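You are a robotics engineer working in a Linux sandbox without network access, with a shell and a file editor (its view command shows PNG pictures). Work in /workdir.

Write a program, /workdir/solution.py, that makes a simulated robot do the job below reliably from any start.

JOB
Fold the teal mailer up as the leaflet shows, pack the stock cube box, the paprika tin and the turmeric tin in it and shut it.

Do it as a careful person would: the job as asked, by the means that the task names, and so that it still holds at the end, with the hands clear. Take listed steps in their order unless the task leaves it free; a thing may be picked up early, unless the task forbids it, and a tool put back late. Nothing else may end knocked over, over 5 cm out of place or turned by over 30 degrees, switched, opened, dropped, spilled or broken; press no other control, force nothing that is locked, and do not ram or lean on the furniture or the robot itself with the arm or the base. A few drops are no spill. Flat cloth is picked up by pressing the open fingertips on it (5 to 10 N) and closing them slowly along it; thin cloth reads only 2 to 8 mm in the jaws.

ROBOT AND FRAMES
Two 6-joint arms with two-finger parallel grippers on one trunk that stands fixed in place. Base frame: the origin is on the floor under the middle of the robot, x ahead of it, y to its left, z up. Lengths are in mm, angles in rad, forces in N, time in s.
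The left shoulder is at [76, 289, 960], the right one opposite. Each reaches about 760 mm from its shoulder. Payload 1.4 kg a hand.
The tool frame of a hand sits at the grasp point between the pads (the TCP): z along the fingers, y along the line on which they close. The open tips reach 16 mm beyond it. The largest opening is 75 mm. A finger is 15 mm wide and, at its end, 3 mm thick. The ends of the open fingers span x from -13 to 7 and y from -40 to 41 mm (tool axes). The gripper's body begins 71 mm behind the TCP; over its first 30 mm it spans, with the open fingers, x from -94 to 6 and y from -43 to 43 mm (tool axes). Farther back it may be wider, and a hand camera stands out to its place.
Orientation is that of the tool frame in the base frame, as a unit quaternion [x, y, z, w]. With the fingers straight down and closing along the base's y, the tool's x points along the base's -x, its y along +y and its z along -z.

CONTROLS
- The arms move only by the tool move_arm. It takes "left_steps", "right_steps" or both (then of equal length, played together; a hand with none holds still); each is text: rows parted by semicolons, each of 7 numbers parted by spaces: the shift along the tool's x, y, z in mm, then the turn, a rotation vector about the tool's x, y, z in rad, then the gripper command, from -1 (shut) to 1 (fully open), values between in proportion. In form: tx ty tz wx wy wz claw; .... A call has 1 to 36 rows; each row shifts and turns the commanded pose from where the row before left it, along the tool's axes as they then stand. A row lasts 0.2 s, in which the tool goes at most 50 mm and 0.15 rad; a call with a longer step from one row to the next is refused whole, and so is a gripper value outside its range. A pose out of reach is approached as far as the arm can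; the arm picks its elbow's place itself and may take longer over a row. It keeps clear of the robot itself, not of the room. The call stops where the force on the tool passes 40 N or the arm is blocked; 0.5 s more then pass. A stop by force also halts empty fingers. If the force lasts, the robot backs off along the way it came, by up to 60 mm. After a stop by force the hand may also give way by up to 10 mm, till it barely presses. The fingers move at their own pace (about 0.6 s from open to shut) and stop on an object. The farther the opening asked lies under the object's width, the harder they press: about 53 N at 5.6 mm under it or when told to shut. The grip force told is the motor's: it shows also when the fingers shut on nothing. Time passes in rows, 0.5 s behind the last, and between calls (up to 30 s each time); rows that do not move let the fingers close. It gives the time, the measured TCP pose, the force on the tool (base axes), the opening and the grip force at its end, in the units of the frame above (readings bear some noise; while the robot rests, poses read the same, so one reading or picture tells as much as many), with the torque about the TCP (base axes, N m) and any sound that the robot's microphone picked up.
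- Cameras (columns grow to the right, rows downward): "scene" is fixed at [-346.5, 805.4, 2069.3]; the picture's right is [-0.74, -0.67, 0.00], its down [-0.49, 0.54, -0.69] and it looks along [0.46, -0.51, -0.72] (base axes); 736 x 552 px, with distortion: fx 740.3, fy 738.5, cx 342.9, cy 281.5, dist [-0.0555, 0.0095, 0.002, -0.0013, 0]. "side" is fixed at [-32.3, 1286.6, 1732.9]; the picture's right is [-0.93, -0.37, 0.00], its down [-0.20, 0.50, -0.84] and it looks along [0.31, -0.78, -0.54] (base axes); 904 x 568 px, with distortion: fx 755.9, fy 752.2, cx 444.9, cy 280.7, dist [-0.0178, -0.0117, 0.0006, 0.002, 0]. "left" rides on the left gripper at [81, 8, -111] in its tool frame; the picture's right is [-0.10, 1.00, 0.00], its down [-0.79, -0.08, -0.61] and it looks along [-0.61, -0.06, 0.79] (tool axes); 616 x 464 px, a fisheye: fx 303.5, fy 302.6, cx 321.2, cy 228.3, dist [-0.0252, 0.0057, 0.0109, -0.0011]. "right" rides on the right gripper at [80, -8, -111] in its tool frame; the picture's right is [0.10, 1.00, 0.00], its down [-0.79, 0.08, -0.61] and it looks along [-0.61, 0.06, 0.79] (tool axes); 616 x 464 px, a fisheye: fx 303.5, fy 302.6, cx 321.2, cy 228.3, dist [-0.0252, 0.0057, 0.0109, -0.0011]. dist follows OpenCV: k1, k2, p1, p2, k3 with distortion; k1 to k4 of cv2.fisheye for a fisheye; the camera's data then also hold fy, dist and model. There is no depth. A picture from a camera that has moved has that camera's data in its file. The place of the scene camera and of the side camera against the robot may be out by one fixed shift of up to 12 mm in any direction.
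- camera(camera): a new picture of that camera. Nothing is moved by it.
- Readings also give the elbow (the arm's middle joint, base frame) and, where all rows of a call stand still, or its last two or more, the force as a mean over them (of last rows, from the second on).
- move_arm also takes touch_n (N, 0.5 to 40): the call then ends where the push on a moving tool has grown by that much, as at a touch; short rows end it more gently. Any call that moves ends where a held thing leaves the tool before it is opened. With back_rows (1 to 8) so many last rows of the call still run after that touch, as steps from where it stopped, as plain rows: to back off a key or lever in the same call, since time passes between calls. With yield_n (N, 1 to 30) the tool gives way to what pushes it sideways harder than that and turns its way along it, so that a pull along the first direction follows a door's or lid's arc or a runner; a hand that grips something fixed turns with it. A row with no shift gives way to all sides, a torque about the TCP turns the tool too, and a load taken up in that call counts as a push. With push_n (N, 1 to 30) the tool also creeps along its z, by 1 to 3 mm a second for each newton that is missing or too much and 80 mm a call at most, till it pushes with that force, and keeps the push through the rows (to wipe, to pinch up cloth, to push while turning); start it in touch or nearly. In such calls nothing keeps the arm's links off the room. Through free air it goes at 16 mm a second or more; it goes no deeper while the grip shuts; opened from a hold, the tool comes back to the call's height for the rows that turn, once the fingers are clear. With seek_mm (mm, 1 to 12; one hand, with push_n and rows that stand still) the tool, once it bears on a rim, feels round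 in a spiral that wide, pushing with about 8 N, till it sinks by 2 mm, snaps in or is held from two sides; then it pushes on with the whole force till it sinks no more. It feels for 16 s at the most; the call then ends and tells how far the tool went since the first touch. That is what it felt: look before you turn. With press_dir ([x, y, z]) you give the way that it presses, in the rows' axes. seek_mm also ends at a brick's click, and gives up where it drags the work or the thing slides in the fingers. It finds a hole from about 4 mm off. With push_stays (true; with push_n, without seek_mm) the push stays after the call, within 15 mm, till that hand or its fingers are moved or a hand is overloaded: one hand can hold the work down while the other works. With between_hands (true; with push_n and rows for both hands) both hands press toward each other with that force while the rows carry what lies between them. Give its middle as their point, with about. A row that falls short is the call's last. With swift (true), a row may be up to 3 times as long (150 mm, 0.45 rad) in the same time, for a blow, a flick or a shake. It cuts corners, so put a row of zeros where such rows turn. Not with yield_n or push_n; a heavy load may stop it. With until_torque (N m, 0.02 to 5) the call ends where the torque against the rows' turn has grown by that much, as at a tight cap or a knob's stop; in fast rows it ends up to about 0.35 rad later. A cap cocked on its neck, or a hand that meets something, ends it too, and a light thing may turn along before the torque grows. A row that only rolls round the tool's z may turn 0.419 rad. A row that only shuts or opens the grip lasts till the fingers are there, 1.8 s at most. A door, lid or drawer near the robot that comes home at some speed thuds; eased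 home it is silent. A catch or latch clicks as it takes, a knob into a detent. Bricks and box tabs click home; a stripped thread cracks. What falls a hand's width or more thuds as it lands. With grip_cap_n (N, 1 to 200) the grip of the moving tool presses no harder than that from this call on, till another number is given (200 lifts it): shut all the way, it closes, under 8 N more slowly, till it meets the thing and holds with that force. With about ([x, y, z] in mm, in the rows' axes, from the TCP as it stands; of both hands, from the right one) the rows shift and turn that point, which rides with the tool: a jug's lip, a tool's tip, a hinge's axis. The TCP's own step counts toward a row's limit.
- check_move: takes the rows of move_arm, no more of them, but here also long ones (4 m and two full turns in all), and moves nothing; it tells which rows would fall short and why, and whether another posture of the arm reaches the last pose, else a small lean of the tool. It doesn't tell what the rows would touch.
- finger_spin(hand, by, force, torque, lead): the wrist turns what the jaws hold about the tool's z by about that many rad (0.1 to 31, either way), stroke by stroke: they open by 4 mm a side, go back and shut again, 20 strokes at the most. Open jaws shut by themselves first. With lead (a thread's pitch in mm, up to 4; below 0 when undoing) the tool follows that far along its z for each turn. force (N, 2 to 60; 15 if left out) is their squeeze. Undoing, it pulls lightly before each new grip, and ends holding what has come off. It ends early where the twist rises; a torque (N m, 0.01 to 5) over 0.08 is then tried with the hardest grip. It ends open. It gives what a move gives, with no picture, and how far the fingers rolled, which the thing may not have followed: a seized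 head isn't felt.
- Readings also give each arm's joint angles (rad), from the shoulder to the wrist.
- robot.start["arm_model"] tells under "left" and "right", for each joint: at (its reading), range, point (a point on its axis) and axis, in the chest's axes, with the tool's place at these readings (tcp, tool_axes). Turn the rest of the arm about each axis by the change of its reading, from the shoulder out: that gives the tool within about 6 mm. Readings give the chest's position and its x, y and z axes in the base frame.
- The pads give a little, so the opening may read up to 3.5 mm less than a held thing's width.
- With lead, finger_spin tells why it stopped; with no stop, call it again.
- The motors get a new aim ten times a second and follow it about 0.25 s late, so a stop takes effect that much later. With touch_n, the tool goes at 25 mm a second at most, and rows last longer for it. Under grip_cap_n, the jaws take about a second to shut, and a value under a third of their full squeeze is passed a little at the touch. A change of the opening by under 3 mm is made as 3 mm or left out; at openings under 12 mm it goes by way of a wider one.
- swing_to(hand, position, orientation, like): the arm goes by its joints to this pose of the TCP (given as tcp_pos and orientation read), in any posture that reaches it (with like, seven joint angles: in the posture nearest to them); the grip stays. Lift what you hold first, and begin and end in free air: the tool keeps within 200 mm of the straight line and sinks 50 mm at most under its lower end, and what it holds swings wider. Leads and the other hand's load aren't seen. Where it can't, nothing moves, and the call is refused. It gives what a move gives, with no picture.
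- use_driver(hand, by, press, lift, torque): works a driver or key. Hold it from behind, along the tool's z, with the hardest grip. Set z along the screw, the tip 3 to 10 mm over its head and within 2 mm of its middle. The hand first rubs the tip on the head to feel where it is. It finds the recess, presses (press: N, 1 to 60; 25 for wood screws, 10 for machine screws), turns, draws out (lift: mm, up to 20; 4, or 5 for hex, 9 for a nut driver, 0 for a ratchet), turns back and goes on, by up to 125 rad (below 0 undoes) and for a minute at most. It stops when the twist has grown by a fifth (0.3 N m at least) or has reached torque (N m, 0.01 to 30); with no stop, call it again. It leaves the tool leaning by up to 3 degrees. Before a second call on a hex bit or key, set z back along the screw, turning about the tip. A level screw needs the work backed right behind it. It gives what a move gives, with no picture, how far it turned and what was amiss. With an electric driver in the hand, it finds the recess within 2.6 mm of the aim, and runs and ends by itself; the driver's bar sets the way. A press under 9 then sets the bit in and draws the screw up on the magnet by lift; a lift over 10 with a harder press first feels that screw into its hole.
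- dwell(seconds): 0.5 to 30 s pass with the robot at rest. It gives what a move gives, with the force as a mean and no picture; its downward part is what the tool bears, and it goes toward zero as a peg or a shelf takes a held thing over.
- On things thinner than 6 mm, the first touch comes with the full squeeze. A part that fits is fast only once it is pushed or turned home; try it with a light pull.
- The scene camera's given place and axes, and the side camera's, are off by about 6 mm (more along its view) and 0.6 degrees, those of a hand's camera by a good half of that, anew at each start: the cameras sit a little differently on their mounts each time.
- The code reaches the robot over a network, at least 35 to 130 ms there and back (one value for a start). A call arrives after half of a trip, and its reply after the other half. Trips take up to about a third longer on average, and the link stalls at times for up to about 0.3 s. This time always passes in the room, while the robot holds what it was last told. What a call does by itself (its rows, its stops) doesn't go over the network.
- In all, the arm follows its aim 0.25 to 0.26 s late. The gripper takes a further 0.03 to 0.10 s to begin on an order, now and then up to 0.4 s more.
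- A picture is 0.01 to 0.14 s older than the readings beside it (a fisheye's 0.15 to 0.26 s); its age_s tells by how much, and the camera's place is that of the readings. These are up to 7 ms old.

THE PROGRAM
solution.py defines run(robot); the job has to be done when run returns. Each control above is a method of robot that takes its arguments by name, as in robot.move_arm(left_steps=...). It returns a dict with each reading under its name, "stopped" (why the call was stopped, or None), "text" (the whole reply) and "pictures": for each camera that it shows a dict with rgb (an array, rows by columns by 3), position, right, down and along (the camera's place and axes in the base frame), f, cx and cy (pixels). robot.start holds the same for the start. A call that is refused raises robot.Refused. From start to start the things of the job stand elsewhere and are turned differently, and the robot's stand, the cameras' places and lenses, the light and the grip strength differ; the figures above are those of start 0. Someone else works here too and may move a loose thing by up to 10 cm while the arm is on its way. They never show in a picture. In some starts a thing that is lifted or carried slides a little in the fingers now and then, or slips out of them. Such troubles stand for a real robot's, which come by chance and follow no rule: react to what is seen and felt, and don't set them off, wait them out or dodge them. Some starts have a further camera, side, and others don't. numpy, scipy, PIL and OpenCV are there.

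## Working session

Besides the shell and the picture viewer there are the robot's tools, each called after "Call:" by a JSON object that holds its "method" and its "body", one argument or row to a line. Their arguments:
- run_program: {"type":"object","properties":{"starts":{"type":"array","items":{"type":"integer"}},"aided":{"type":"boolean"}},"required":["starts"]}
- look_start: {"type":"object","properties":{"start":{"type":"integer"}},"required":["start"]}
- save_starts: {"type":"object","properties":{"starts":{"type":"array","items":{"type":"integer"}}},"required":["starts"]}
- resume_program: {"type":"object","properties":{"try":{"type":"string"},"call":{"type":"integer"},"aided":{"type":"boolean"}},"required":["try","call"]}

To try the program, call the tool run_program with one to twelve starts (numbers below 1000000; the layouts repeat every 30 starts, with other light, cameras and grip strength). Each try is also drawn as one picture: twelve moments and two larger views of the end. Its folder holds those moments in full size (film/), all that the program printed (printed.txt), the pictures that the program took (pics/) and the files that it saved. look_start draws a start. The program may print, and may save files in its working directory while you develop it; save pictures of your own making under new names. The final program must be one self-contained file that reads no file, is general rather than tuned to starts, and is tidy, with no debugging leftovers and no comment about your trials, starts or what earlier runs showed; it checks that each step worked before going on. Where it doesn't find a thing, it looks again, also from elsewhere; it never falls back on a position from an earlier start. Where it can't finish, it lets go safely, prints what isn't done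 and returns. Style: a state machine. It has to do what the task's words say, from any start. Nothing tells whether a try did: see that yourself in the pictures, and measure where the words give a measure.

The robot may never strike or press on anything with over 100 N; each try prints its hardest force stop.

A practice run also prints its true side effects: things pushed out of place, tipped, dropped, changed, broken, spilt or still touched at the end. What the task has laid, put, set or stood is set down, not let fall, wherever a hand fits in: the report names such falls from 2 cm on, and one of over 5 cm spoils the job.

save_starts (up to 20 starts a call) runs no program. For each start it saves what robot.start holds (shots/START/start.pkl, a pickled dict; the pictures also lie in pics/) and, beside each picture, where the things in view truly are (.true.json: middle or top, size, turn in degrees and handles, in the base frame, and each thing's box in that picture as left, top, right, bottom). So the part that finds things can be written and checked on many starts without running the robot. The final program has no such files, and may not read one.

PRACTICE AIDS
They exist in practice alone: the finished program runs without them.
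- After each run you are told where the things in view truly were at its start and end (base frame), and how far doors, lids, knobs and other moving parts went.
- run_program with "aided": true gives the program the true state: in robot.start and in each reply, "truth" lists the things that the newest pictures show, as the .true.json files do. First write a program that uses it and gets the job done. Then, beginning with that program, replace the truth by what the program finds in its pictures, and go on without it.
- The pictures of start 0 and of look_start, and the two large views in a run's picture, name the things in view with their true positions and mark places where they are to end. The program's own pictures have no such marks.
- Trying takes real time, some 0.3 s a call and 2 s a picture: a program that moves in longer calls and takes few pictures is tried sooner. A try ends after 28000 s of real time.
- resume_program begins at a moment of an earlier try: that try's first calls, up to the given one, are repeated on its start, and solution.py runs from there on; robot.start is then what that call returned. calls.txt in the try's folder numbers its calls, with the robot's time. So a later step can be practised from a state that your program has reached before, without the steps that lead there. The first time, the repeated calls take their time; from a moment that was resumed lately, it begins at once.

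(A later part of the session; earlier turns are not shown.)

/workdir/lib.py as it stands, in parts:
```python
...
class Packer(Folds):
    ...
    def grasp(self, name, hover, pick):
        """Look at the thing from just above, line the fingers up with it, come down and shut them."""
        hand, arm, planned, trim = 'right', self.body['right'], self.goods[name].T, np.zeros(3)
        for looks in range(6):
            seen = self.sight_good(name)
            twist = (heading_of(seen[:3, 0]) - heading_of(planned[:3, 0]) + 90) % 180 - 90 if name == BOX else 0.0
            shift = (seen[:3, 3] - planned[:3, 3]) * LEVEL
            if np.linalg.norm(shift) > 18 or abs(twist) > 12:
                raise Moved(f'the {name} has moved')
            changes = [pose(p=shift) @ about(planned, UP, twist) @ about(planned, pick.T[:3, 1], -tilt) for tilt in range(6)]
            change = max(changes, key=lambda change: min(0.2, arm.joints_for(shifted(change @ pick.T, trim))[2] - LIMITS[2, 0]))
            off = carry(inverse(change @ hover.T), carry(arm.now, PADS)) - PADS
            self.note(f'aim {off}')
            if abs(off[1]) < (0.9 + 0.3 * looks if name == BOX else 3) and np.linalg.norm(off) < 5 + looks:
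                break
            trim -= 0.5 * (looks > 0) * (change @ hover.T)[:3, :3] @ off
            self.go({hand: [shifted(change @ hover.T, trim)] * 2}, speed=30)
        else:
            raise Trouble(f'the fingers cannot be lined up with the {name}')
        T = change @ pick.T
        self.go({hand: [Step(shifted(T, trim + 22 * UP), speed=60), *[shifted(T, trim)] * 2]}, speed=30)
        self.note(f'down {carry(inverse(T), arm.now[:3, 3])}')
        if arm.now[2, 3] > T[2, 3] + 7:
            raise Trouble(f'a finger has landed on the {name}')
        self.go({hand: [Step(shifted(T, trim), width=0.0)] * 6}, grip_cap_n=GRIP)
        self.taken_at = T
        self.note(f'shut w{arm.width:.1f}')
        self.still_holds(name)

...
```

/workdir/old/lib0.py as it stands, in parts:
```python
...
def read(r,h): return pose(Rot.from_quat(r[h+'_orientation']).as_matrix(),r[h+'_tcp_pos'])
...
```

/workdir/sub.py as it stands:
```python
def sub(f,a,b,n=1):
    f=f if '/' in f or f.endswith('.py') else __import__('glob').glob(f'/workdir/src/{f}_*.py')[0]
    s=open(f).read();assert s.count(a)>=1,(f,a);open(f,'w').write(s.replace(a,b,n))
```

```bash
cd /workdir; cat > /tmp/p1.py <<'EOF'
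exec(open('/workdir/sub.py').read())
sub('j','for tilt in range(6)]','for tilt in range(4)]')
sub('j','min(0.2, arm.joints_for','min(0.12, arm.joints_for')
EOF
python3 /tmp/p1.py; sed -n 1,30p src/a_geom.py; cat src/h_folds.py; cat src/n_run.py
```

```text
import re
from collections import Counter
from contextlib import suppress
from copy import copy
from enum import Enum
from functools import cached_property, lru_cache, partial
from itertools import accumulate, product
from operator import itemgetter

import numpy as np
import cv2
from scipy.ndimage import map_coordinates
from scipy.optimize import least_squares
from scipy.spatial import ConvexHull
from scipy.spatial.transform import Rotation


# ---------------------------------------------------------------- geometry

def vec(*values):
    return np.array(values, float)


def unit(v):
    return np.asarray(v, float) / np.linalg.norm(v)


def capped(v, size):
    return v * min(1.0, size / (np.linalg.norm(v) + 1e-9))



# ---------------------------------------------------------------- the folds


def springs_to(angle):
    """Where a crease comes to rest after it has been held at an angle."""
    return max(0.0, 0.62 * angle - 6)


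def resists(mailer, name, length, start):
    """Torque in N mm with which a crease of some length, at rest at a start angle, pushes back."""
    return length * np.clip(0.06 * (mailer.angles[name] - start), 0.0, 1.6)


class Folds(Hands):

    def __init__(self, body):
        super().__init__(body)
        self.unrolled, self.latched = set(SIDE), set()

    def shift_to(self, place):
        """Take the mailer to another place, or as far towards it as the hands can."""
        a = self.mailer.angles
        movers = [self.carry_to] * int(a['back'] > 70) + [self.drag_to] * int(max(a['left outer'], a['right outer']) < 15)
        for share, mover in product((1, 0.6, 0.3), movers):
            with suppress(Cramped):
                return mover(self.mailer.place + share * (place - self.mailer.place))
        raise Trouble('the mailer cannot be moved')

    def drag_to(self, goal, press=5):
        """Slide the mailer to another place with the shut tips of both hands on its flat sides."""
        m, arms = self.mailer, self.body.arms

        def build(m, p):
            stops = stops_to(m, goal, p, 5)
            return [(stop, {hand: Step(touching(attitude(stops[2], s * p[hand + ' heading'], p[hand + ' back'], s * p[hand + ' out']),
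                                                stop.spot('floor', p[hand + ' u'], s * p[hand + ' v'], 3.0), -UP), -press * UP, 0.0)
                            for hand, s in SIDE.items()}) for stop in stops]
        free = {'heading': (-35, 35), 'back': (-8, 15), 'out': (5 + 0.2 * m.angles['back'], 15), 'u': (0, 12), 'v': (130, 14)}
        moments = self.plan_move([(build, {**{f'{hand} {name}': value for hand in SIDE for name, value in free.items()}, **BOW})])
        path = [steps for _, steps in moments]
        self.arrive({hand: Step(shifted(drawn_back(step.T, 40), 8 * UP), width=0.0) for hand, step in path[0].items()})
        self.confirm()
        self.go({hand: [Step(shifted(step.T, 4 * UP), speed=70), Step(step.T, step.push[:3], speed=25)] for hand, step in path[0].items()})
        start = {hand: path[0][hand].tip(arms[hand].now) for hand in SIDE}
        pull = {hand: 0.4 * press * capped(path[-1][hand].tip() - path[0][hand].tip(), 10) / 10 for hand in SIDE}
        for steps in path[1:] + path[-1:] * 2:
            self.go({hand: steps[hand].changed(force=pull[hand]) for hand in SIDE}, speed=45)
            lag = {hand: (steps[hand].tip() - path[0][hand].tip() + start[hand] - steps[hand].tip(arms[hand].now)) * LEVEL for hand in SIDE}
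            self.note(f'lag {lag["left"][:2]} {lag["right"][:2]}')
            pull = {hand: capped(pull[hand] + 0.12 * lag[hand], press) for hand in SIDE}
        ends = {hand: shifted(path[-1][hand].T, -lag[hand]) for hand in SIDE}
        self.mailer = Mailer(moments[-1][0].place, m.angles)
        self.go({hand: [Step(T, -press * UP), Step(shifted(T, 5 * UP)), Step(shifted(drawn_back(T, 25), 12 * UP))] for hand, T in ends.items()})

    def pinch_wing(self, top=44, press=18):
        """Kink a flat wing up: one fingertip pins the lid behind the crease, the other pad lifts the wing's edge."""
        hand, name, s, length, wide = 'left', 'left wing', 1, 49, 68.0
        self.plan([self.raising()], mailer=self.mailer.bent({name: 18}))

        def way(facing):
            def build(m, p):
                out = m.way(0, s, 0)

                def placed(behind, angle, gap=0.0):
                    dx = length * cosd(angle) + 1.5 * sind(angle) + behind + gap
                    dy = length * sind(angle) - 1.5 * cosd(angle) - 1.5 - (angle == 0)
                    width, lifted = np.hypot(dx, dy), angle > 0
                    y, z = facing * (out * dx + UP * dy) / width, (out * dy - UP * dx) / width
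                    R = np.c_[np.cross(y, z), y, z] @ ry(-p['tilt'])
                    corner = vec(np.clip(0.5 + p['tilt'], -5, 6), -facing * (width / 2 + 3 * lifted), 16)
                    T = pose(R, m.spot('floor', 187, s * 87, 3.0) - (behind + 3 * lifted) * out - R @ corner)
                    return m.bent({name: angle}, (name,)), Step(T, -press * UP, width - 3 * (gap == 0), -facing * width * (0.5 if lifted else 0.05))
                (flat, seat), room = placed(wide - length - 5.5, 0, 5.5), wide - length - 10
                path = [(flat, Step(shifted(seat.T, 40 * UP), width=wide)), (flat, seat), placed(room, 0)]
                path += [placed(room * (1 - top * t / 50), top * t) for t in (0.25, 0.5, 0.75, 1)] + [placed(room * (1 - top / 50), 0.45 * top)]
                return [(bent, {hand: step}) for bent, step in path]
            return build, {'tilt': (18, 14)}
        above, seat, pinch, *lift, lower = steps = [steps[hand] for _, steps in self.plan([way(s), way(-s)], False)]
        self.make_room(hand, steps)
        self.arrive({hand: above})
        self.confirm()
        seat.speed, lower = 15, lower.changed(force=6 * UP)
        for step in lift + [lower]:
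            step.width = length - 12
        self.go({hand: [Step(shifted(seat.T, 4 * UP), width=wide), seat]}, speed=60)
        self.go({hand: [pinch] * 4}, grip_cap_n=15)
        self.note(f'shut w{self.body[hand].width:.1f}')
        self.go({hand: lift}, spin=0.4, grip_cap_n=10)
        self.note(f'lifted w{self.body[hand].width:.1f}')
        if self.body[hand].width > length - 9:
            self.body.dwell(4)
        self.go({hand: lower}, spin=0.5)
        loose = Step(lower.T, lower.push[:3], min(75.0, self.body[hand].width + 3), lower.push[3])
        self.go({hand: [loose, loose, Step(shifted(lower.T, 6 * UP), speed=100), Step(shifted(lower.T, 40 * UP), width=75.0)]}, grip_cap_n=GRIP)
        self.mailer = Mailer(self.mailer.place, {**self.mailer.angles, name: 0.55 * top - 6})

    def raise_back(self):
        self.fold(self.plan([self.raising()]), 8, 12)

    def raising(self, top=112):
        """One finger slides under the kinked left wing. Held lightly by that wing, the lid takes the back wall up."""
        wing, start, wide = 'left wing', self.mailer.angles['back'], 36.0

        def build(m, p):
            kink = p['kink'] if start < 12 else max(self.mailer.angles[wing], p['kink'] - start)

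            def placed(angle, lid=0.0, width=0.0, push=0.0):
                bent = m.bent({'back': angle, 'lid': lid, wing: kink}, (wing,))
                lean = np.interp(angle, (p['pivot'], top), (p['lean'], p['end lean']))
                T = bent.fold(wing) @ pose(edgewise(lean, -1), (p['along'], 129, max(1.5, width / 2)))
                return bent, Step(T, push * bent.inward('lid'), width)
            level, near = m.bent({}, (wing,)), placed(start, width=wide)[1]
            if start < 12:
                T, out = shifted(near.T, (TABLE - lowest(near.T, wide)) * UP), -unit(near.T[:3, 2] * LEVEL)
                inward = [(level, Step(shifted(T, mm * out + w * UP), width=wide, speed=speed))
                          for mm, w, speed in ((30, 35, None), (32, 7, None), (32, -3, 12), (31, 2.5, 20), (16, 2.5, 25), (0, 2.5, 25))]
            else:
                near = near.changed(-8 * level.inward(wing))
                inward = [(level, Step(drawn_back(near.T, 45), width=wide)), (level, near)]
            inward += [placed(start, width=width) for width in (20.0, 0.0)]
            bearing = [placed(angle, np.interp(angle - start, (0, 30), (0, 10)), push=np.interp(angle - start, (0, 30), (0, 2.5)))
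                       for angle in np.linspace(start, top, int((top - start) / 16) + 2)[1:]]
            outward = [placed(top + t * (springs_to(top) - top), 10 * (1 - t)) for t in (0.33, 0.67, 1)]
            bent, last = outward[-1]
            outward += [(bent, Step(drawn_back(last.T, mm), width=width)) for mm, width in ((0, 15.0), (0, 30.0), (45, 30.0))]
            return Script('left', on_floor(m, p, p['hold v']), inward, bearing, outward)
        return build, {'lean': (110, 12), 'end lean': (40, 15), 'pivot': (30, 12), 'along': (186, 3), 'kink': (31, 3),
                       'hold u': (5, 4), 'hold v': (10, 20), **holder('right', -90, -42, 18, (15, 8, 10))}

    def press_back(self, top=158):
        """Bend the back wall far over, so that it stays upright. The lid comes to lean on the hand that holds the front."""
        start, soft = self.mailer.angles['back'], ('left back ear', 'left wing')
        foremost = -105 if self.mailer.angles['front'] < 10 else -42

        def build(m, p):
            def lying(lean, skew):
                return m.frame[:3, :3] @ rz(-skew) @ rx(-lean) @ rz(p['roll']) @ DOWN
            first, last, bearing = lying(p['lean'], p['skew']), lying(p['end lean'], p['end skew']), []
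            for angle, r in ((start, 85), (72, 83), (86, 76), (102, 66), (115, 57), (126, 52), (136, 51), (146, 51), (top, 51)):
                bent = m.bent({'back': angle, 'lid': 0.1 * max(0, r - 58) - 1.5 * max(0, angle - p['give'])}, soft + ('lid',) * (r > 58))
                T = touching(between(first, last, (angle - 80) / 50), bent.spot('lid' if r > 58 else 'back', 59 + r, 66), bent.inward('back'))
                push = (resists(bent, 'back', 190, start - 14) / r * bent.inward('back') if angle < 140 else
                        m.way(-5, 0, -np.interp(angle, (146, top), (13, 16))))
                if angle > start + 6 or not bearing:
                    bearing.append((bent, Step(T, push, 0.0)))
            near = shifted(bearing[0][1].T, m.way(66 - start / 3, 0, -6))
            inward = [(m.bent({}, soft[:1]), Step(drawn_back(near, mm), width=0.0)) for mm in (90, 45, 0)]
            inward.append((m.bent({}, soft + ('lid',)), Step(shifted(bearing[0][1].T, -20 * m.inward('back')), width=0.0)))
            rest = m.bent({'back': springs_to(top)}, soft)
            outward = [(bent, Step(step.T, 0.3 * step.push[:3], 0.0)) for bent, step in bearing[-2::-1]
                       if bent.angles['back'] > rest.angles['back']]
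            clear = touching(first, rest.spot('back', 59 + 80, 70, -18), rest.inward('back'))
            outward += [(rest, Step(drawn_back(clear, mm), width=0.0)) for mm in (0, 100)]
            return Script('left', holding(m, p, max(foremost, p['hold u']), 66 - p['apart']), inward, bearing, outward)
        free = {'lean': (67, 6), 'skew': (-15, 6), 'roll': (-2, 6), 'end lean': (47, 8), 'end skew': (15, 8), 'give': (147, 4),
                'hold u': (foremost + 18, 16), 'apart': (28, 13), **holder('right', -95, -45, 13, (20, 8, 14))}
        self.fold(self.plan([(build, free)]), 14)

    def kink(self, name, top):
        """Give a flat wall a set: one hand pins it to the table, the other tips the mailer up by its flap."""
        rest, front = springs_to(top), name == 'front'

        def way(hand, facing):
            s, other = SIDE[hand], OTHER[hand]

            def build(m, p):
                clear, _, pin = holding(m, p, *((-75, s * p['along']) if front else (-p['along'], s * 120)))
                tipped = [m.tipped(name, angle) for angle in (*np.linspace(0, top, 4), (top + rest) / 2, rest)]
                level = m.bent({name: rest}, (name, 'flap'))
                return [(stop, {hand: step, other: grip}) for stop, step, grip in
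                        zip([m, *tipped, level, level], [clear] + [pin] * 6 + [clear] * 2, by_flap(other, facing, p, tipped + [level]))]
            free = ({'along': (70, 10), **holder(hand, 10, -34, 42, (45, 12, 8)), 'grip lean': (80, 20), 'grip v': (48, 10)} if front else
                    {'along': (12, 10), **holder(hand, 0, -24, 46, (30, 12, 8)), 'grip lean': (70, 20), 'grip v': (50, 10)})
            return build, free
        hands = ('left', 'right') if front else (name.split()[0],)
        moments = self.plan([way(hand, facing * SIDE[hand]) for facing in (1, -1) for hand in hands])
        hand, other = moments[0][1]
        clear, pin = moments[0][1][hand], moments[1][1][hand]
        near, (above, *held, down, away) = Step(shifted(pin.T, 4 * UP), speed=70), [steps[other].T for _, steps in moments]
        self.arrive(moments[0][1])
        self.confirm()
        self.take(other, held[0])
        self.go({hand: [near, pin]})
        self.go({other: held[1:4], hand: pin}, speed=80, spin=0.35)
        self.note(f'tipped F{self.body[hand].force}')
        self.body.dwell(5)
        self.go({other: held[4:], hand: pin}, speed=80, spin=0.35)
        self.go({hand: [near, clear]})
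        self.note('free')
        self.go({other: down}, speed=80, spin=0.35)
        self.release(other, down, away)
        self.mailer = Mailer(self.mailer.place, moments[-1][0].angles)

    def press_front(self, top=152, wide=66.0):
        """One hand stands behind the back wall. The other, with its fingers side by side, pushes the front wall's edge up and far over."""
        start = self.mailer.angles['front']

        def way(hand, v):
            s = SIDE[hand]

            def build(m, p):
                def placed(angle, off=0.0):
                    bent = m.bent({'front': angle}, ('front',))
                    lean = np.interp(angle, (50, 100, 145), (p['back'], p['mid back'], p['end back']))
                    face, aim = max(angle, 90 + WEDGE + lean), np.interp(angle, (30, 60, 90, 120, 140, top), (102, 110, 116, 122, 135, top))
                    overlap = np.interp(angle, (30, 125), (14, 10))
                    corner = bent.spot('front', -117, -s * v) + m.frame[:3, :3] @ ry(face) @ vec(overlap, 0, -off) + m.way(np.interp(angle, (80, 125), (2, 9)) * (off == 0), 0, 0)
                    push = np.interp(angle, (125, 140, 155), (resists(bent, 'front', 190, start - 3) / 55 / cosd(aim - angle), 11, 17))
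                    T = pose(attitude(m, 0, lean, 0), corner) @ pose(p=(5, 0, -16))
                    return bent, Step(T, (off == 0) * push * m.way(sind(aim), 0, cosd(aim)), wide)
                near = placed(start, 8)[1]
                inward = [(m, Step(shifted(near.T, m.way(*by)), width=wide)) for by in ((-12, 0, 45), (0, 0, 0))]
                bearing = [placed(angle) for angle in np.linspace(start, top, int((top - start) / 15) + 2)]
                rest = springs_to(top)
                outward = [(bent, step.changed(force=-0.7 * step.push[:3])) for bent, step in bearing[-2::-1] if bent.angles['front'] > rest]
                bent, clear = placed(rest, 14)
                outward += [(bent, clear), (bent, Step(shifted(clear.T, m.way(-12, 0, 40)), width=wide))]
                return Script(hand, holding(m, p, 68, -s * min(85, v + p['apart']), 0.0), inward, bearing, outward, brace=0.8)
            return build, {'back': (-12, 6), 'mid back': (-12, 6), 'end back': (-28, 10), 'apart': (10, 10),
                           **holder(OTHER[hand], -35, 18, 47, (25, 12, 10))}
        self.fold(self.plan([way(hand, v) for v in (16, 52) for hand in SIDE]), 14)

    def turn_ear(self, hand, end, top=145):
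        name, s, e = f'{hand} {end} ear', SIDE[hand], 1 if end == 'back' else -1
        start = self.mailer.angles[name]

        def build(m, p):
            def lying(lean, skew):
                return m.frame[:3, :3] @ rz(-s * e * skew) @ rx(-s * lean) @ rz(s * p['roll']) @ DOWN
            first, last = lying(p['lean'], p['skew']), lying(p['end lean'], p['end skew'])

            def placed(angle, off=0.0):
                bent = m.bent({name: angle}, (name,))
                point = bent.spot(name, e * (59 + np.interp(angle, (80, top), (p['height'], 14))), s * (95 + 42), -off)
                T = touching(between(first, last, angle / top), point, bent.inward(name))
                return bent, Step(T, (off == 0) * resists(bent, name, 55, start - 10) / 42 * bent.inward(name), 0.0)
            bearing = [placed(angle) for angle in np.linspace(start, top, int((top - start) / 20) + 2)]
            near = shifted(bearing[0][1].T, e * m.way(15 + 18 * sind(max(0, -start)), 0, 0) if start < 20 else -14 * m.inward(name))
            inward = [(m, Step(drawn_back(near, mm), width=0.0)) for mm in (60, 30, 0)]
            outward = [placed(angle, 3) for angle in np.linspace(top - 10, springs_to(top), 3)] + [placed(springs_to(top), 15)]
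            outward.append((outward[-1][0], Step(drawn_back(outward[-1][1].T, 60), width=0.0)))
            return Script(hand, on_floor(m, p, -s * p['apart']), inward, bearing, outward)
        free = {'lean': (48, 12), 'skew': (15 - 12 * e, 15), 'roll': (22, 25), 'end lean': (47 + 4 * e, 15), 'end skew': (-10 - 28 * e, 20),
                'height': (24, 3), 'hold u': (0, 10), 'apart': (35, 15), **holder(OTHER[hand], -82, -9, 22)}
        self.fold(self.plan([(build, free)]), 6)

    def roll_side(self, hand):
        """Lift a side over its ears, roll its inner wall down with one finger while the other backs it, and snap it home."""
        s, angles = SIDE[hand], self.mailer.angles
        outer, top, inner = (f'{hand} {part}' for part in ('outer', 'top', 'inner'))
        soft = (outer, top, inner, f'{hand} front ear', f'{hand} back ear')
        first, kink = min(angles[outer] + 2, 80), angles[top] + angles[inner]

        def build(m, p):
            def shaped(up, over):
                strip = np.interp(over, (0, 30, 80, 114, 146, 180), (0, 15, 66, 92, 90, 79))
                return m.bent({outer: up, top: strip, inner: over - strip}, soft)

            def lying(lean, tilt):
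                return m.frame[:3, :3] @ rx(-s * lean) @ ry(tilt) @ DOWN
            low, u, bearing, sprung = lying(p['lean'], p['low tilt']), p['u'], [], kink > 45
            for up in np.linspace(first, 88, int((88 - first) / 15) + 2):
                if sprung:
                    bent = m.bent({outer: up}, soft)
                    T = touching(lying(max(38, 100 - up), p['tilt']), bent.spot(outer, u, s * (98.2 + 42)), bent.inward(outer), 75.0, s)
                    bearing.append((bent, Step(T, min(3.0, 1 + (up - first) / 15) * bent.inward(outer), 75.0, s * 37.5)))
                else:
                    bent = shaped(up, kink + np.interp(up, (first, first + 15, first + 75), (0, 6, 18)))
                    R = between(lying(40, p['tilt']), low, np.interp(up, (40, 88), (1, 0)))
                    T = touching(R, bent.spot(inner, u, s * (163.2 + 38)), bent.inward(inner))
                    bearing.append((bent, Step(beneath(T, bent, inner), min(2.5, 1 + (up - first) / 15) * bent.inward(inner), 0.0)))
            T = shifted(bearing[0][1].T, -8 * m.inward(outer if sprung else inner))
            T = shifted(T, max(0, TABLE + 5 - lowest(T, 75.0 * sprung)) * UP)
            inward = [(m.bent({}, soft), Step(shifted(T, m.way(0, s * v, w)), width=75.0 * sprung)) for v, w in ((45, 40), (30, 12 * sprung), (0, 0))]
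            for over, lean, r, gap in ((25, 38, 38, 18), (44, 35, 35, 20), (62, 31, 31, 18), (80, 25, 27, 12), (98, 18, 25, 6), (114, 10, 25, 2),
                                       (130, 4, 28, 1), (144, 0, 33, 1), (154, 0, 38, 1), (166, 0, 39, 0), (180, 0, 39, 0)):
                bent, R = shaped(90, over), lying(lean, p['tilt'])
                point = bent.spot(inner, u, s * (163.2 + r + 10 * (sprung and r < 30)))
                width = min(75, (99.7 + gap - (point - m.frame[:3, 3]) @ m.way(0, s, 0)) / cosd(lean))
                T = touching(R, point, bent.inward(inner), width, -s)
                down = np.interp(over, (50, 80, 115, 154, 180), (2, 4, 5.5, 5, 3))
                if over > min(kink + 12, 90):
                    bearing.append((bent, Step(T, m.way(0, -2.5 * s * (over < 100), -down), width, -s * width / 2)))
            done = shaped(90, 180)
            T = pose(R, done.spot('floor', u, s * 95, 23)) @ pose(p=-TIP)
            if kink > 150:
                inward, bearing = [(done, Step(drawn_back(T, mm), width=50.0)) for mm in (60, 0)], []
            snapped = about(T @ pose(p=TIP - (0, 0, 26)), m.way(s, 0, 0), 13) @ T
            outward = [(done, Step(T, width=26.0))] * 3 + [(done, Step(drawn_back(T, 70), width=26.0))]
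            return Script(hand, on_floor(m, p, -s * p['apart']), inward, bearing + [(done, Step(T, width=0.0))], outward,
                          finish=[(done, Step(snapped, width=10.0))], snag=(-11, -8, m.way(0, 7 * s, 0)) if kink < 30 else None)
        free = {'lean': (48, 6), 'low tilt': (-8, 15), 'tilt': (-27, 10), 'u': (0, 6), 'hold u': (-3, 12), 'apart': (44, 15),
                **holder(OTHER[hand], -78, -12, 27)}
        script, clicks = self.plan([(build, free)]), self.body.clicks + 2
        self.unrolled.discard(hand)
        self.fold(script, lambda hand, hold: self.snap(hand, hold, clicks))
        if self.body.clicks >= clicks:
            self.latched.add(hand)

    def snap(self, hand, hold, clicks):
        """Squeeze the rolled wall and rock its top inward till its tabs have clicked home. Gives where the fingertips held it."""
        arm, axis = self.body[hand], self.mailer.way(SIDE[hand], 0, 0)
        for _ in range(3):
            T = arm.now
            self.go({hand: [Step(T, width=0.0)] * 3, OTHER[hand]: hold})
            self.note(f'squeezed w{arm.width:.1f}')
            if arm.width < 12:
                break
        for grip, angle in product((GRIP, 55), (0, 7, 13, 19, 25)):
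            rocked = Step(about(T @ pose(p=TIP - (0, 0, 26)), axis, angle) @ T, -(4 + angle / 4) * UP, 0.0)
            if self.body.clicks < clicks and (angle or grip > GRIP) and self.in_way(hand, [rocked]) > -10:
                with suppress(Trouble):
                    self.go({hand: [rocked if angle else Step(T, width=14.0)] * 2, OTHER[hand]: hold}, grip_cap_n=grip)
                self.note(f'rocked {angle} w{arm.width:.1f} gap {self.in_way(hand, [rocked]):.0f}')
        return carry(T, TIP)

    def twist(self, hands, name, top, lid=0.0):
        """Take a wing or the flap between the fingers and turn it about its crease, while the lid leans by some angle."""
        start, upright = self.mailer.angles[name], self.mailer.angles['lid']
        rest = start + np.sign(top - start) * springs_to(abs(top - start))
        back = upright + np.sign(lid) * springs_to(abs(lid))

        def way(hand, facing):
            s = SIDE[hand]

            def build(m, p):
                grip = pose(edgewise(s * p['lean'], facing), (265, s * p['along'], 1.5) if name == 'flap' else (p['along'], s * 118, 1.5))

                def placed(angle, leaning, width=0.0, away=0.0):
                    bent = m.bent({name: angle, 'lid': leaning}, (name,))
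                    return bent, Step(drawn_back(bent.fold(name) @ grip, away), width=width)
                inward = [placed(start, upright, 45.0, 50)] + [placed(start, upright, width) for width in (45.0, 15.0, 0.0)]
                bearing = [placed(start + (top - start) * t, upright + lid * t) for t in np.linspace(0, 1, int(abs(top - start) / 22) + 2)]
                outward = [placed((top + rest) / 2, (upright + lid + back) / 2), placed(rest, back), placed(rest, back, 15.0),
                           placed(rest, back, 30.0), placed(rest, back, 30.0, 50)]
                return Script(hand, on_floor(m, p, -s * p['apart']), inward, bearing, outward)
            free = ({'lean': (42, 10), 'along': (70, 4), 'apart': (22, 12), **holder(OTHER[hand], 0, -31, 2)} if name == 'flap' else
                    {'lean': (36, 20), 'along': (188, 5), 'apart': (32, 12), **holder(OTHER[hand], -80, -11, 22)})
            return build, {**free, 'hold u': (-3, 10)}
        self.fold(self.plan([way(hand, facing * SIDE[hand]) for facing in (1, -1) for hand in hands]), 5)

    def crimp_wing(self, hand):
        """One finger sweeps a wing over; then both press it flat against the lid."""
        name, s = f'{hand} wing', SIDE[hand]
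        start, lid = self.mailer.angles[name], self.mailer.angles['lid']

        def build(m, p):
            def placed(angle, push=1, free=0.0):
                bent = m.bent({name: angle, 'lid': np.interp(angle - start, (0, 20, 90), (lid, max(lid + 4, 6), max(lid + 2, 3)))}, (name, 'lid'))
                normal, lean = bent.inward(name), np.interp(angle, (60, 150), (p['lean'], 0))
                r, gap = np.interp(angle, (30, 80, 130), (41, 38, 34)), np.interp(angle, (0, 60, 100, 130), (25, 12, 5, 0))
                force = push * resists(bent, name, 103, start - 8) / 38 * (normal + bent.inward('lid') * max(0, -cosd(angle)))
                return bent, astride(bent, name, r, s * p['along'], lean, p['tilt'], s, gap + 2 * free, force).changed(-free * normal)
            bearing = [placed(angle) for angle in np.linspace(start, 170, int((170 - start) / 20) + 2)]
            (bent, flat), near, (rest, clear) = bearing[-1], placed(start, 0, 10)[1], placed(103, 0, 10)
            inward = [(m, Step(drawn_back(near.T, 55), width=near.width)), (m.bent({}, (name,)), near)]
            outward = [placed(140, 0, 2), (rest, clear), (rest, Step(drawn_back(clear.T, 55), width=clear.width))]
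            return Script(hand, on_floor(m, p, -s * p['apart']), inward, bearing + [(bent, Step(flat.T, width=0.0))], outward)
        free = {'tilt': (47, 8), 'along': (-172, 3), 'lean': (10, 6), 'hold u': (-4, 10), 'apart': (30, 12), **holder(OTHER[hand], 0, -34, 2)}
        self.fold(self.plan([(build, free)]), 8)

    def tucking(self, hand):
        """One hand stands behind the box. The other, astride lid and flap, steers the flap in behind the front wall and takes the lid down."""
        s, lid, flap = SIDE[hand], self.mailer.angles['lid'], self.mailer.angles['flap']
        low = np.clip(lid / 35, 0, 1)
        folding = [(lid + more * (1 - 0.8 * low), fold, r, gap + 9 * low * (more > 0), 3 * low * (more > 0), down * (1 - low))
                   for more, fold, r, gap, down in ((0, flap, 36, 14, 0), (5, flap + 12, 36, 6, 1.5), (12, 101, 34, 3, 3.5))]
        folding += [(max(26, lid), 113, 32, 1 + 5 * low, 3 * low, 5 * (1 - low))]
        folding += [(angle, 115 + 5 * (angle > 45), r, 1, press, down) for angle, r, press, down in ((40, 31, 1, 6), (52, 31, 2, 6.5), (61, 30, 2.5, 7), (69, 26, 2.5, 7.5))
                    if angle > lid + 6]

        def build(m, p):
            path = []
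            for angle, fold, r, gap, press, down in folding:
                bent = m.bent({'lid': angle, 'flap': fold}, ('flap', 'lid'))
                step = astride(bent, 'flap', r, s * p['along'], max(14, angle - 12), p['tilt'], -s, gap)
                path.append((bent, Step(step.T, m.way(press, 0, -down), step.width, s * step.width / 2)))
            for angle, lean, width, press in ((76, 66, 54, 2), (82, 78, 60, 1), (88, 90, 68, 0)):
                bent = m.bent({'lid': angle, 'flap': 183 - angle}, ('flap', 'lid'))
                R = astride(bent, 'flap', 0, 0, lean, p['tilt'], -s, 0).T[:3, :3]
                T = touching(R, bent.spot('lid', 117 + 60, s * p['along']), bent.inward('lid'), width, s)
                path.append((bent, Step(T, m.way(press, 0, -9), width, s * width / 2)))
            near = path[0][1].changed(-8 * m.inward('flap'))
            inward = [(m, Step(drawn_back(near.T, 50), width=near.width)), (m, near)]
            outward = [(bent, Step(shifted(drawn_back(T, mm), 12 * UP), width=width)) for mm in (0, 50)]
            return Script(hand, holding(m, p, 68, s * p['along'], 0.0), inward, path, outward, snag=(-7, -4, m.way(6, 0, 0)) if lid < 30 else None)
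        return build, {'tilt': (47, 12), 'along': (-20, 12), **holder(OTHER[hand], -16, 15, 44)}

    def tuck(self):
        self.fold(self.plan([self.tucking(hand) for hand in SIDE]), 8)

    def press_lid(self):
        start = min(self.mailer.angles['lid'], 85)

        def way(hand):
            def build(m, p):
                R = attitude(m, SIDE[hand] * p['heading'], p['back'], SIDE[hand] * p['out'])

                def placed(angle, push=0.0, off=0.0):
                    bent = m.bent({'lid': angle, 'flap': 180 - angle}, ('lid', 'flap'))
                    return bent, Step(touching(R, bent.spot('lid', 117 + 88, 0, -off), bent.inward('lid')), -push * UP, 0.0)
                bearing = [placed(start + (90 - start) * t, push) for t, push in ((0, 2), (0.35, 5), (0.7, 7), (1, 9), (1, 14))]
                return Script(hand, None, [placed(start, 0, 45), placed(start, 0, 8)], bearing, [placed(90, 0, 5), placed(90, 0, 60)])
            return build, {'heading': (-40, 30), 'back': (-5, 10), 'out': (10, 10)}
        self.fold_alone(self.plan([way(hand) for hand in SIDE], False), 10)


def run(robot):
    Job(robot).run()
```

```bash
cd /workdir; sed -n 30,94p src/a_geom.py; cat src/d_flat.py src/e_model.py; python3 -m pyflakes lib.py; python3 -m pycodestyle --version
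```

```text
def turn(rotvec):
    return cv2.Rodrigues(np.asarray(rotvec, float))[0]


def rotvec(R):
    return Rotation.from_matrix(R).as_rotvec()


def rx(degrees):
    return turn([np.radians(degrees), 0, 0])


def ry(degrees):
    return turn([0, np.radians(degrees), 0])


def rz(degrees):
    return turn([0, 0, np.radians(degrees)])


def pose(R=None, p=(0, 0, 0)):
    T = np.eye(4)
    if R is not None:
        T[:3, :3] = R
    T[:3, 3] = p
    return T


def nudge(x):
    """The pose made of a shift x[:3] and a rotation vector x[3:6]."""
    return pose(turn(x[3:6]), x[:3])


def inverse(T):
    return pose(T[:3, :3].T, -T[:3, :3].T @ T[:3, 3])


def carry(T, points):
    """Points moved by a pose, or by each of a stack of poses."""
    points = np.asarray(points, float)
    if T.ndim == 2:
        return points @ T[:3, :3].T + T[:3, 3]
    moved = np.atleast_2d(points) @ T[..., :3, :3].swapaxes(-1, -2) + T[..., None, :3, 3]
    return moved[..., 0, :] if points.ndim == 1 else moved


def blend(A, B, t):
    w = rotvec(A[:3, :3].T @ B[:3, :3])
    return pose(A[:3, :3] @ turn(w * t), A[:3, 3] * (1 - t) + B[:3, 3] * t)


def between(A, B, t):
    """The orientation part of the way from one to another."""
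    return blend(pose(A), pose(B), float(np.clip(t, 0, 1)))[:3, :3]


def apart(A, B):
    """Distance in mm and angle in rad between two poses."""
    cosine = (np.trace(A[:3, :3].T @ B[:3, :3]) - 1) / 2
    return np.linalg.norm(A[:3, 3] - B[:3, 3]), np.arccos(np.clip(cosine, -1, 1))


def sind(degrees):


HALF_OUTLINE = [(-117, 10), (-117, 95), (-114.5, 95), (-112, 127), (-99, 150), (-66, 150), (-64, 148), (-64, 97),
                (-60, 97), (-60, 157), (-56, 157), (-53, 219), (53, 219), (56, 157), (60, 157), (60, 97), (64, 97),
                (64, 148), (66, 150), (99, 150), (112, 127), (114.5, 95), (117, 95), (117, 88), (121, 88),
                (125, 101), (135, 114), (150, 126), (167, 136), (207, 136), (224, 88), (232, 88), (232, 83), (265, 83), (277, 77), (283, 63)]
OUTLINE = np.array(HALF_OUTLINE + [(u, -v) for u, v in HALF_OUTLINE[::-1]], float)
CARD = 2.5
TABLE = 740.0


def outline_points():
    points, along = [], []
    for a, b in zip(OUTLINE[:-1], OUTLINE[1:]):
        length = np.linalg.norm(b - a)
        slit = max(abs(abs(a[0]) - 62), abs(abs(b[0]) - 62)) < 3
        if length > 22 and not slit:
            t = np.arange(3, length - 2, 4)[:, None] / length
            points += list(a + t * (b - a))
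            along += [(b - a) / length] * len(t)
    count = len(points)
    return np.c_[points, np.full(count, CARD)], np.c_[along, np.zeros(count)]


def find_blank(views, yaws=range(-180, 180, 4)):
    """The place where the flat blank's shape fits the teal in some pictures best, and the share of it that is seen there."""
    teal = np.max([view.overhead(np.clip(5 * view.teal - 0.75, 0, 1), TABLE) for view in views], 0)
    seen = np.max([view.overhead(np.float32(view.light > 50), TABLE) for view in views], 0)
    found, half = [], 80
    for yaw in yaws:
        shape = np.zeros((2 * half + 1,) * 2, np.float32)
        cv2.fillPoly(shape, [np.int32(np.round((OUTLINE @ rz(yaw)[:2, :2].T)[:, ::-1] / CELL + half))], 1.0)
        score = cv2.filter2D(2 * teal - seen, -1, 2 * shape - cv2.dilate(shape, np.ones((13, 13))), borderType=cv2.BORDER_CONSTANT)
        found.append((score.max() / shape.sum(), *MAP.reshape(-1, 2)[score.argmax()], yaw))
    share, *place = max(found)
    return vec(*place), share


def find_table_edge(view, place):
    """The table's front edge: the farthest straight line across the map on this side of the blank, or else where the blank begins."""
    light = np.log(view.overhead(view.light, TABLE) + 20)
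    bare = view.overhead(np.float32(view.teal < 0.12) - view.hidden, TABLE) > 0.99
    steps = np.ma.masked_array(light[2:] - light[:-2], ~(bare[2:] & bare[:-2]))[:, np.abs(MAP[0, :, 1] - 100) < 400]
    lines = MAP[1:-1, 0, 0][np.abs(np.ma.median(steps, axis=1).filled(0)) * (steps.count(1) > 40) > 0.14]
    return max(lines[np.abs(lines - place[0] + 155) < 100], default=place[0] - 125)


def camera_over_blank(view, camera, reaches=(30, 18, 9, 4, 2, 2)):
    """Refine a camera's pose in the flat blank's frame. Gives the pose, its weight and the count of edge points."""
    points, along = outline_points()
    x = np.zeros(6)
    for reach in reaches:
        guess = camera @ nudge(x)
        pixels, normals = across(view, points, along, guess)
        inward = view.project(points - np.cross((0, 0, 1), along), guess) - pixels
        normals *= np.sign((inward * normals).sum(1))[:, None]
        where, height, _, _ = find_steps(view.teal, pixels, normals, reach)
        seen = pixels + where[:, None] * normals
        good = (height > 0.12) & (sample(view.light, seen - 3 * normals) > 0.9 * sample(view.light, seen + 3 * normals))
        if good.sum() < 30:
            return camera, None, 0

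        def misfit(x):
            off = ((view.project(points[good], camera @ nudge(x)) - seen[good]) * normals[good]).sum(1)
            return np.r_[off, x[:3] / 30, x[3:] / 0.2]
        fit = least_squares(misfit, x, loss='cauchy', f_scale=max(0.6, reach / 5))
        x = fit.x
    spread = np.linalg.inv(fit.jac.T @ fit.jac) * 0.5 ** 2 + np.diag([0.3 ** 2] * 3 + [0.002 ** 2] * 3)
    return camera @ nudge(x), np.linalg.cholesky(np.linalg.inv(spread)).T, int((abs(fit.fun[:-6]) < 0.8).sum())


def frame_of(place):
    return pose(rz(place[2]), (place[0], place[1], TABLE))


def calibrate(body, shots, place):
    """Fit both arms' errors and the blank's place to pictures of the flat blank."""
    size = len(ERROR_SIZE)
    loads = [body[view.name].chain.load(view.q) for view, _, _ in shots]

    def misfit(x):
        blank, out = frame_of(place + x[:3]), [x[3:], x[:3] / 100]
        for (view, camera, weight), load in zip(shots, loads):
            arm = body[view.name]
            errors = (x[3:3 + size] if view.name == 'left' else x[3 + size:]) * ERROR_SIZE
            D = inverse(blank @ camera) @ arm.true_pose(view.q, view.strain, errors, load) @ arm.mount
            out.append(weight @ np.r_[D[:3, 3], cv2.Rodrigues(D[:3, :3])[0].ravel()])
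        return np.concatenate(out)
    fit = least_squares(misfit, np.zeros(3 + 2 * size), loss='soft_l1', f_scale=2.0, max_nfev=15)
    fit = least_squares(misfit, fit.x, loss='cauchy', f_scale=2.5, max_nfev=10)
    body['left'].errors = fit.x[3:3 + size] * ERROR_SIZE
    body['right'].errors = fit.x[3 + size:] * ERROR_SIZE
    return place + fit.x[:3], np.linalg.norm(fit.fun[3 + 2 * size:].reshape(-1, 6), axis=1)


# ---------------------------------------------------------------- the mailer

def mirror(points):
    return [(u, -v) for u, v in points[::-1]]


def cut_panels():
    """Name: parent, hinge and outline of each panel in the flat blank (u to the lid, v to the left)."""
    panels = {}

    def add(name, parent, origin, heading, outline):
        panels[name] = (parent, pose(rz(heading), (*origin, 1.5)), np.array(outline, float))

    for name, parent, u, half in (
            ('floor', None, 0, [(-59, 98.2), (59, 98.2)]),
            ('front', 'floor', -59, [(-107, 3), (-110, 7), (-117, 10), (-117, 95), (-59, 95)]),
            ('back', 'floor', 59, [(59, 95), (117, 95)]),
            ('lid', 'back', 117, [(117, 88), (231.5, 88)]),
            ('flap', 'lid', 231.5, [(231.5, 83), (265, 83), (277, 77), (283, 63)])):
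        add(name, parent, (u, 0), 180 * (u < 0), half + mirror(half))
    ear = [(64, 95), (64, 148), (66, 150), (99, 150), (112, 127), (114.5, 95)]
    for name, parent, v, outline in (
            ('front ear', 'front', 95, [(-u, v) for u, v in ear[::-1]]),
            ('back ear', 'back', 95, ear),
            ('outer', 'floor', 98.2, [(-60, 98.2), (-60, 156.3), (60, 156.3), (60, 98.2)]),
            ('top', 'outer', 156.3, [(-57, 156.3), (-56, 163.2), (56, 163.2), (57, 156.3)]),
            ('inner', 'top', 163.2, [(-56, 163.2), (-53, 219), (53, 219), (56, 163.2)]),
            ('wing', 'lid', 87, [(121, 87), (125, 101), (135, 114), (150, 126), (167, 136), (207, 136), (224, 87)])):
        for hand, s in SIDE.items():
            add(f'{hand} {name}', parent if parent in panels else f'{hand} {parent}', (0, s * v), 90 * s,
                outline if s > 0 else mirror(outline))
    return panels


PANELS = cut_panels()


@lru_cache(4096)
def creased(name, angle):
    """How a panel is moved against its parent when their crease is folded by an angle."""
    hinge = PANELS[name][1]
    return hinge @ pose(ry(-angle)) @ inverse(hinge)


def rim(outline, spacing):
    """Points round an outline, with the direction of the edge at each."""
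    points, along = [], []
    for a, b in zip(outline, np.roll(outline, -1, 0)):
        count = int(np.ceil(np.linalg.norm(b - a) / spacing))
        points += list(a + np.arange(count)[:, None] / count * (b - a))
        along += [unit(b - a)] * count
    return np.array(points), np.array(along)


def cover(outline, height):
    """Points on an outline and spread over its inside."""
    low, high = outline.min(0), outline.max(0)
    grid = [(u, v) for u in np.arange(low[0] + 9, high[0], 13) for v in np.arange(low[1] + 9, high[1], 13)
            if cv2.pointPolygonTest(outline.astype(np.float32), (float(u), float(v)), True) > 4]
    points = np.vstack([rim(outline, 6)[0], np.reshape(grid, (-1, 2))])
    return np.c_[points, np.full(len(points), height)]


COVERS = {name: cover(panel[2], 1.5) for name, panel in PANELS.items()}


class Mailer:
    """Where the mailer is (x, y, yaw in degrees) and how far each panel is folded."""

    def __init__(self, place, angles=None, yielding=(), raised=np.eye(4)):
        self.place, self.yielding, self.raised = vec(*place), yielding, raised
        self.angles = dict(angles or dict.fromkeys(PANELS, 0.0))
        self.frame = frame_of(self.place) @ raised
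        self.folds, self.variants, self.berth = {None: self.frame}, {}, None

    def variant(self, place, changes, yielding, raised):
        key = (tuple(place), tuple(changes.items()), yielding, raised.tobytes())
        if key not in self.variants:
            if len(self.variants) > 40:
                self.variants.clear()
            self.variants[key] = Mailer(place, {**self.angles, **changes}, yielding, raised)
        return self.variants[key]

    def bent(self, changes, yielding=()):
        """The same mailer with other angles; yielding panels are ones that a finger may push aside."""
        return self.variant(self.place, changes, yielding, self.raised)

    def moved(self, place, lift=0.0):
        return self.variant(place, {}, self.yielding, pose(p=(0, 0, lift)))

    def tipped(self, name, angle):
        """The same mailer tipped up about a crease of its floor, with the panel beyond it left on the table."""
        hinge = PANELS[name][1]
        return self.variant(self.place, {name: angle}, ('flap',), hinge @ pose(ry(angle)) @ inverse(hinge))

    def fold(self, name):
        """The pose that takes a panel from the flat blank to where it is in the room."""
        if name not in self.folds:
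            self.folds[name] = self.fold(PANELS[name][0]) @ creased(name, self.angles[name])
        return self.folds[name]

    def spot(self, name, u, v, w=0.0):
        """A point of a panel: w is 0 on its outer face and 3 on its inner face."""
        return carry(self.fold(name), (u, v, w))

    def inward(self, name):
        return self.fold(name)[:3, 2]

    def way(self, u, v, w):
        return self.frame[:3, :3] @ vec(u, v, w)

    def holds(self, point):
        u, v, w = carry(inverse(self.frame), point)
        return abs(u) < 52 and abs(v) < 85 and w < 55

    @cached_property
    def cloud(self):
        return np.vstack([carry(self.fold(name), COVERS[name]) for name in PANELS if name not in self.yielding])

    @cached_property
    def tall(self):
        return self.cloud[::3][self.cloud[::3, 2] > TABLE + 45]
python3.13: No module named pyflakes
python3.13: No module named pycodestyle
```

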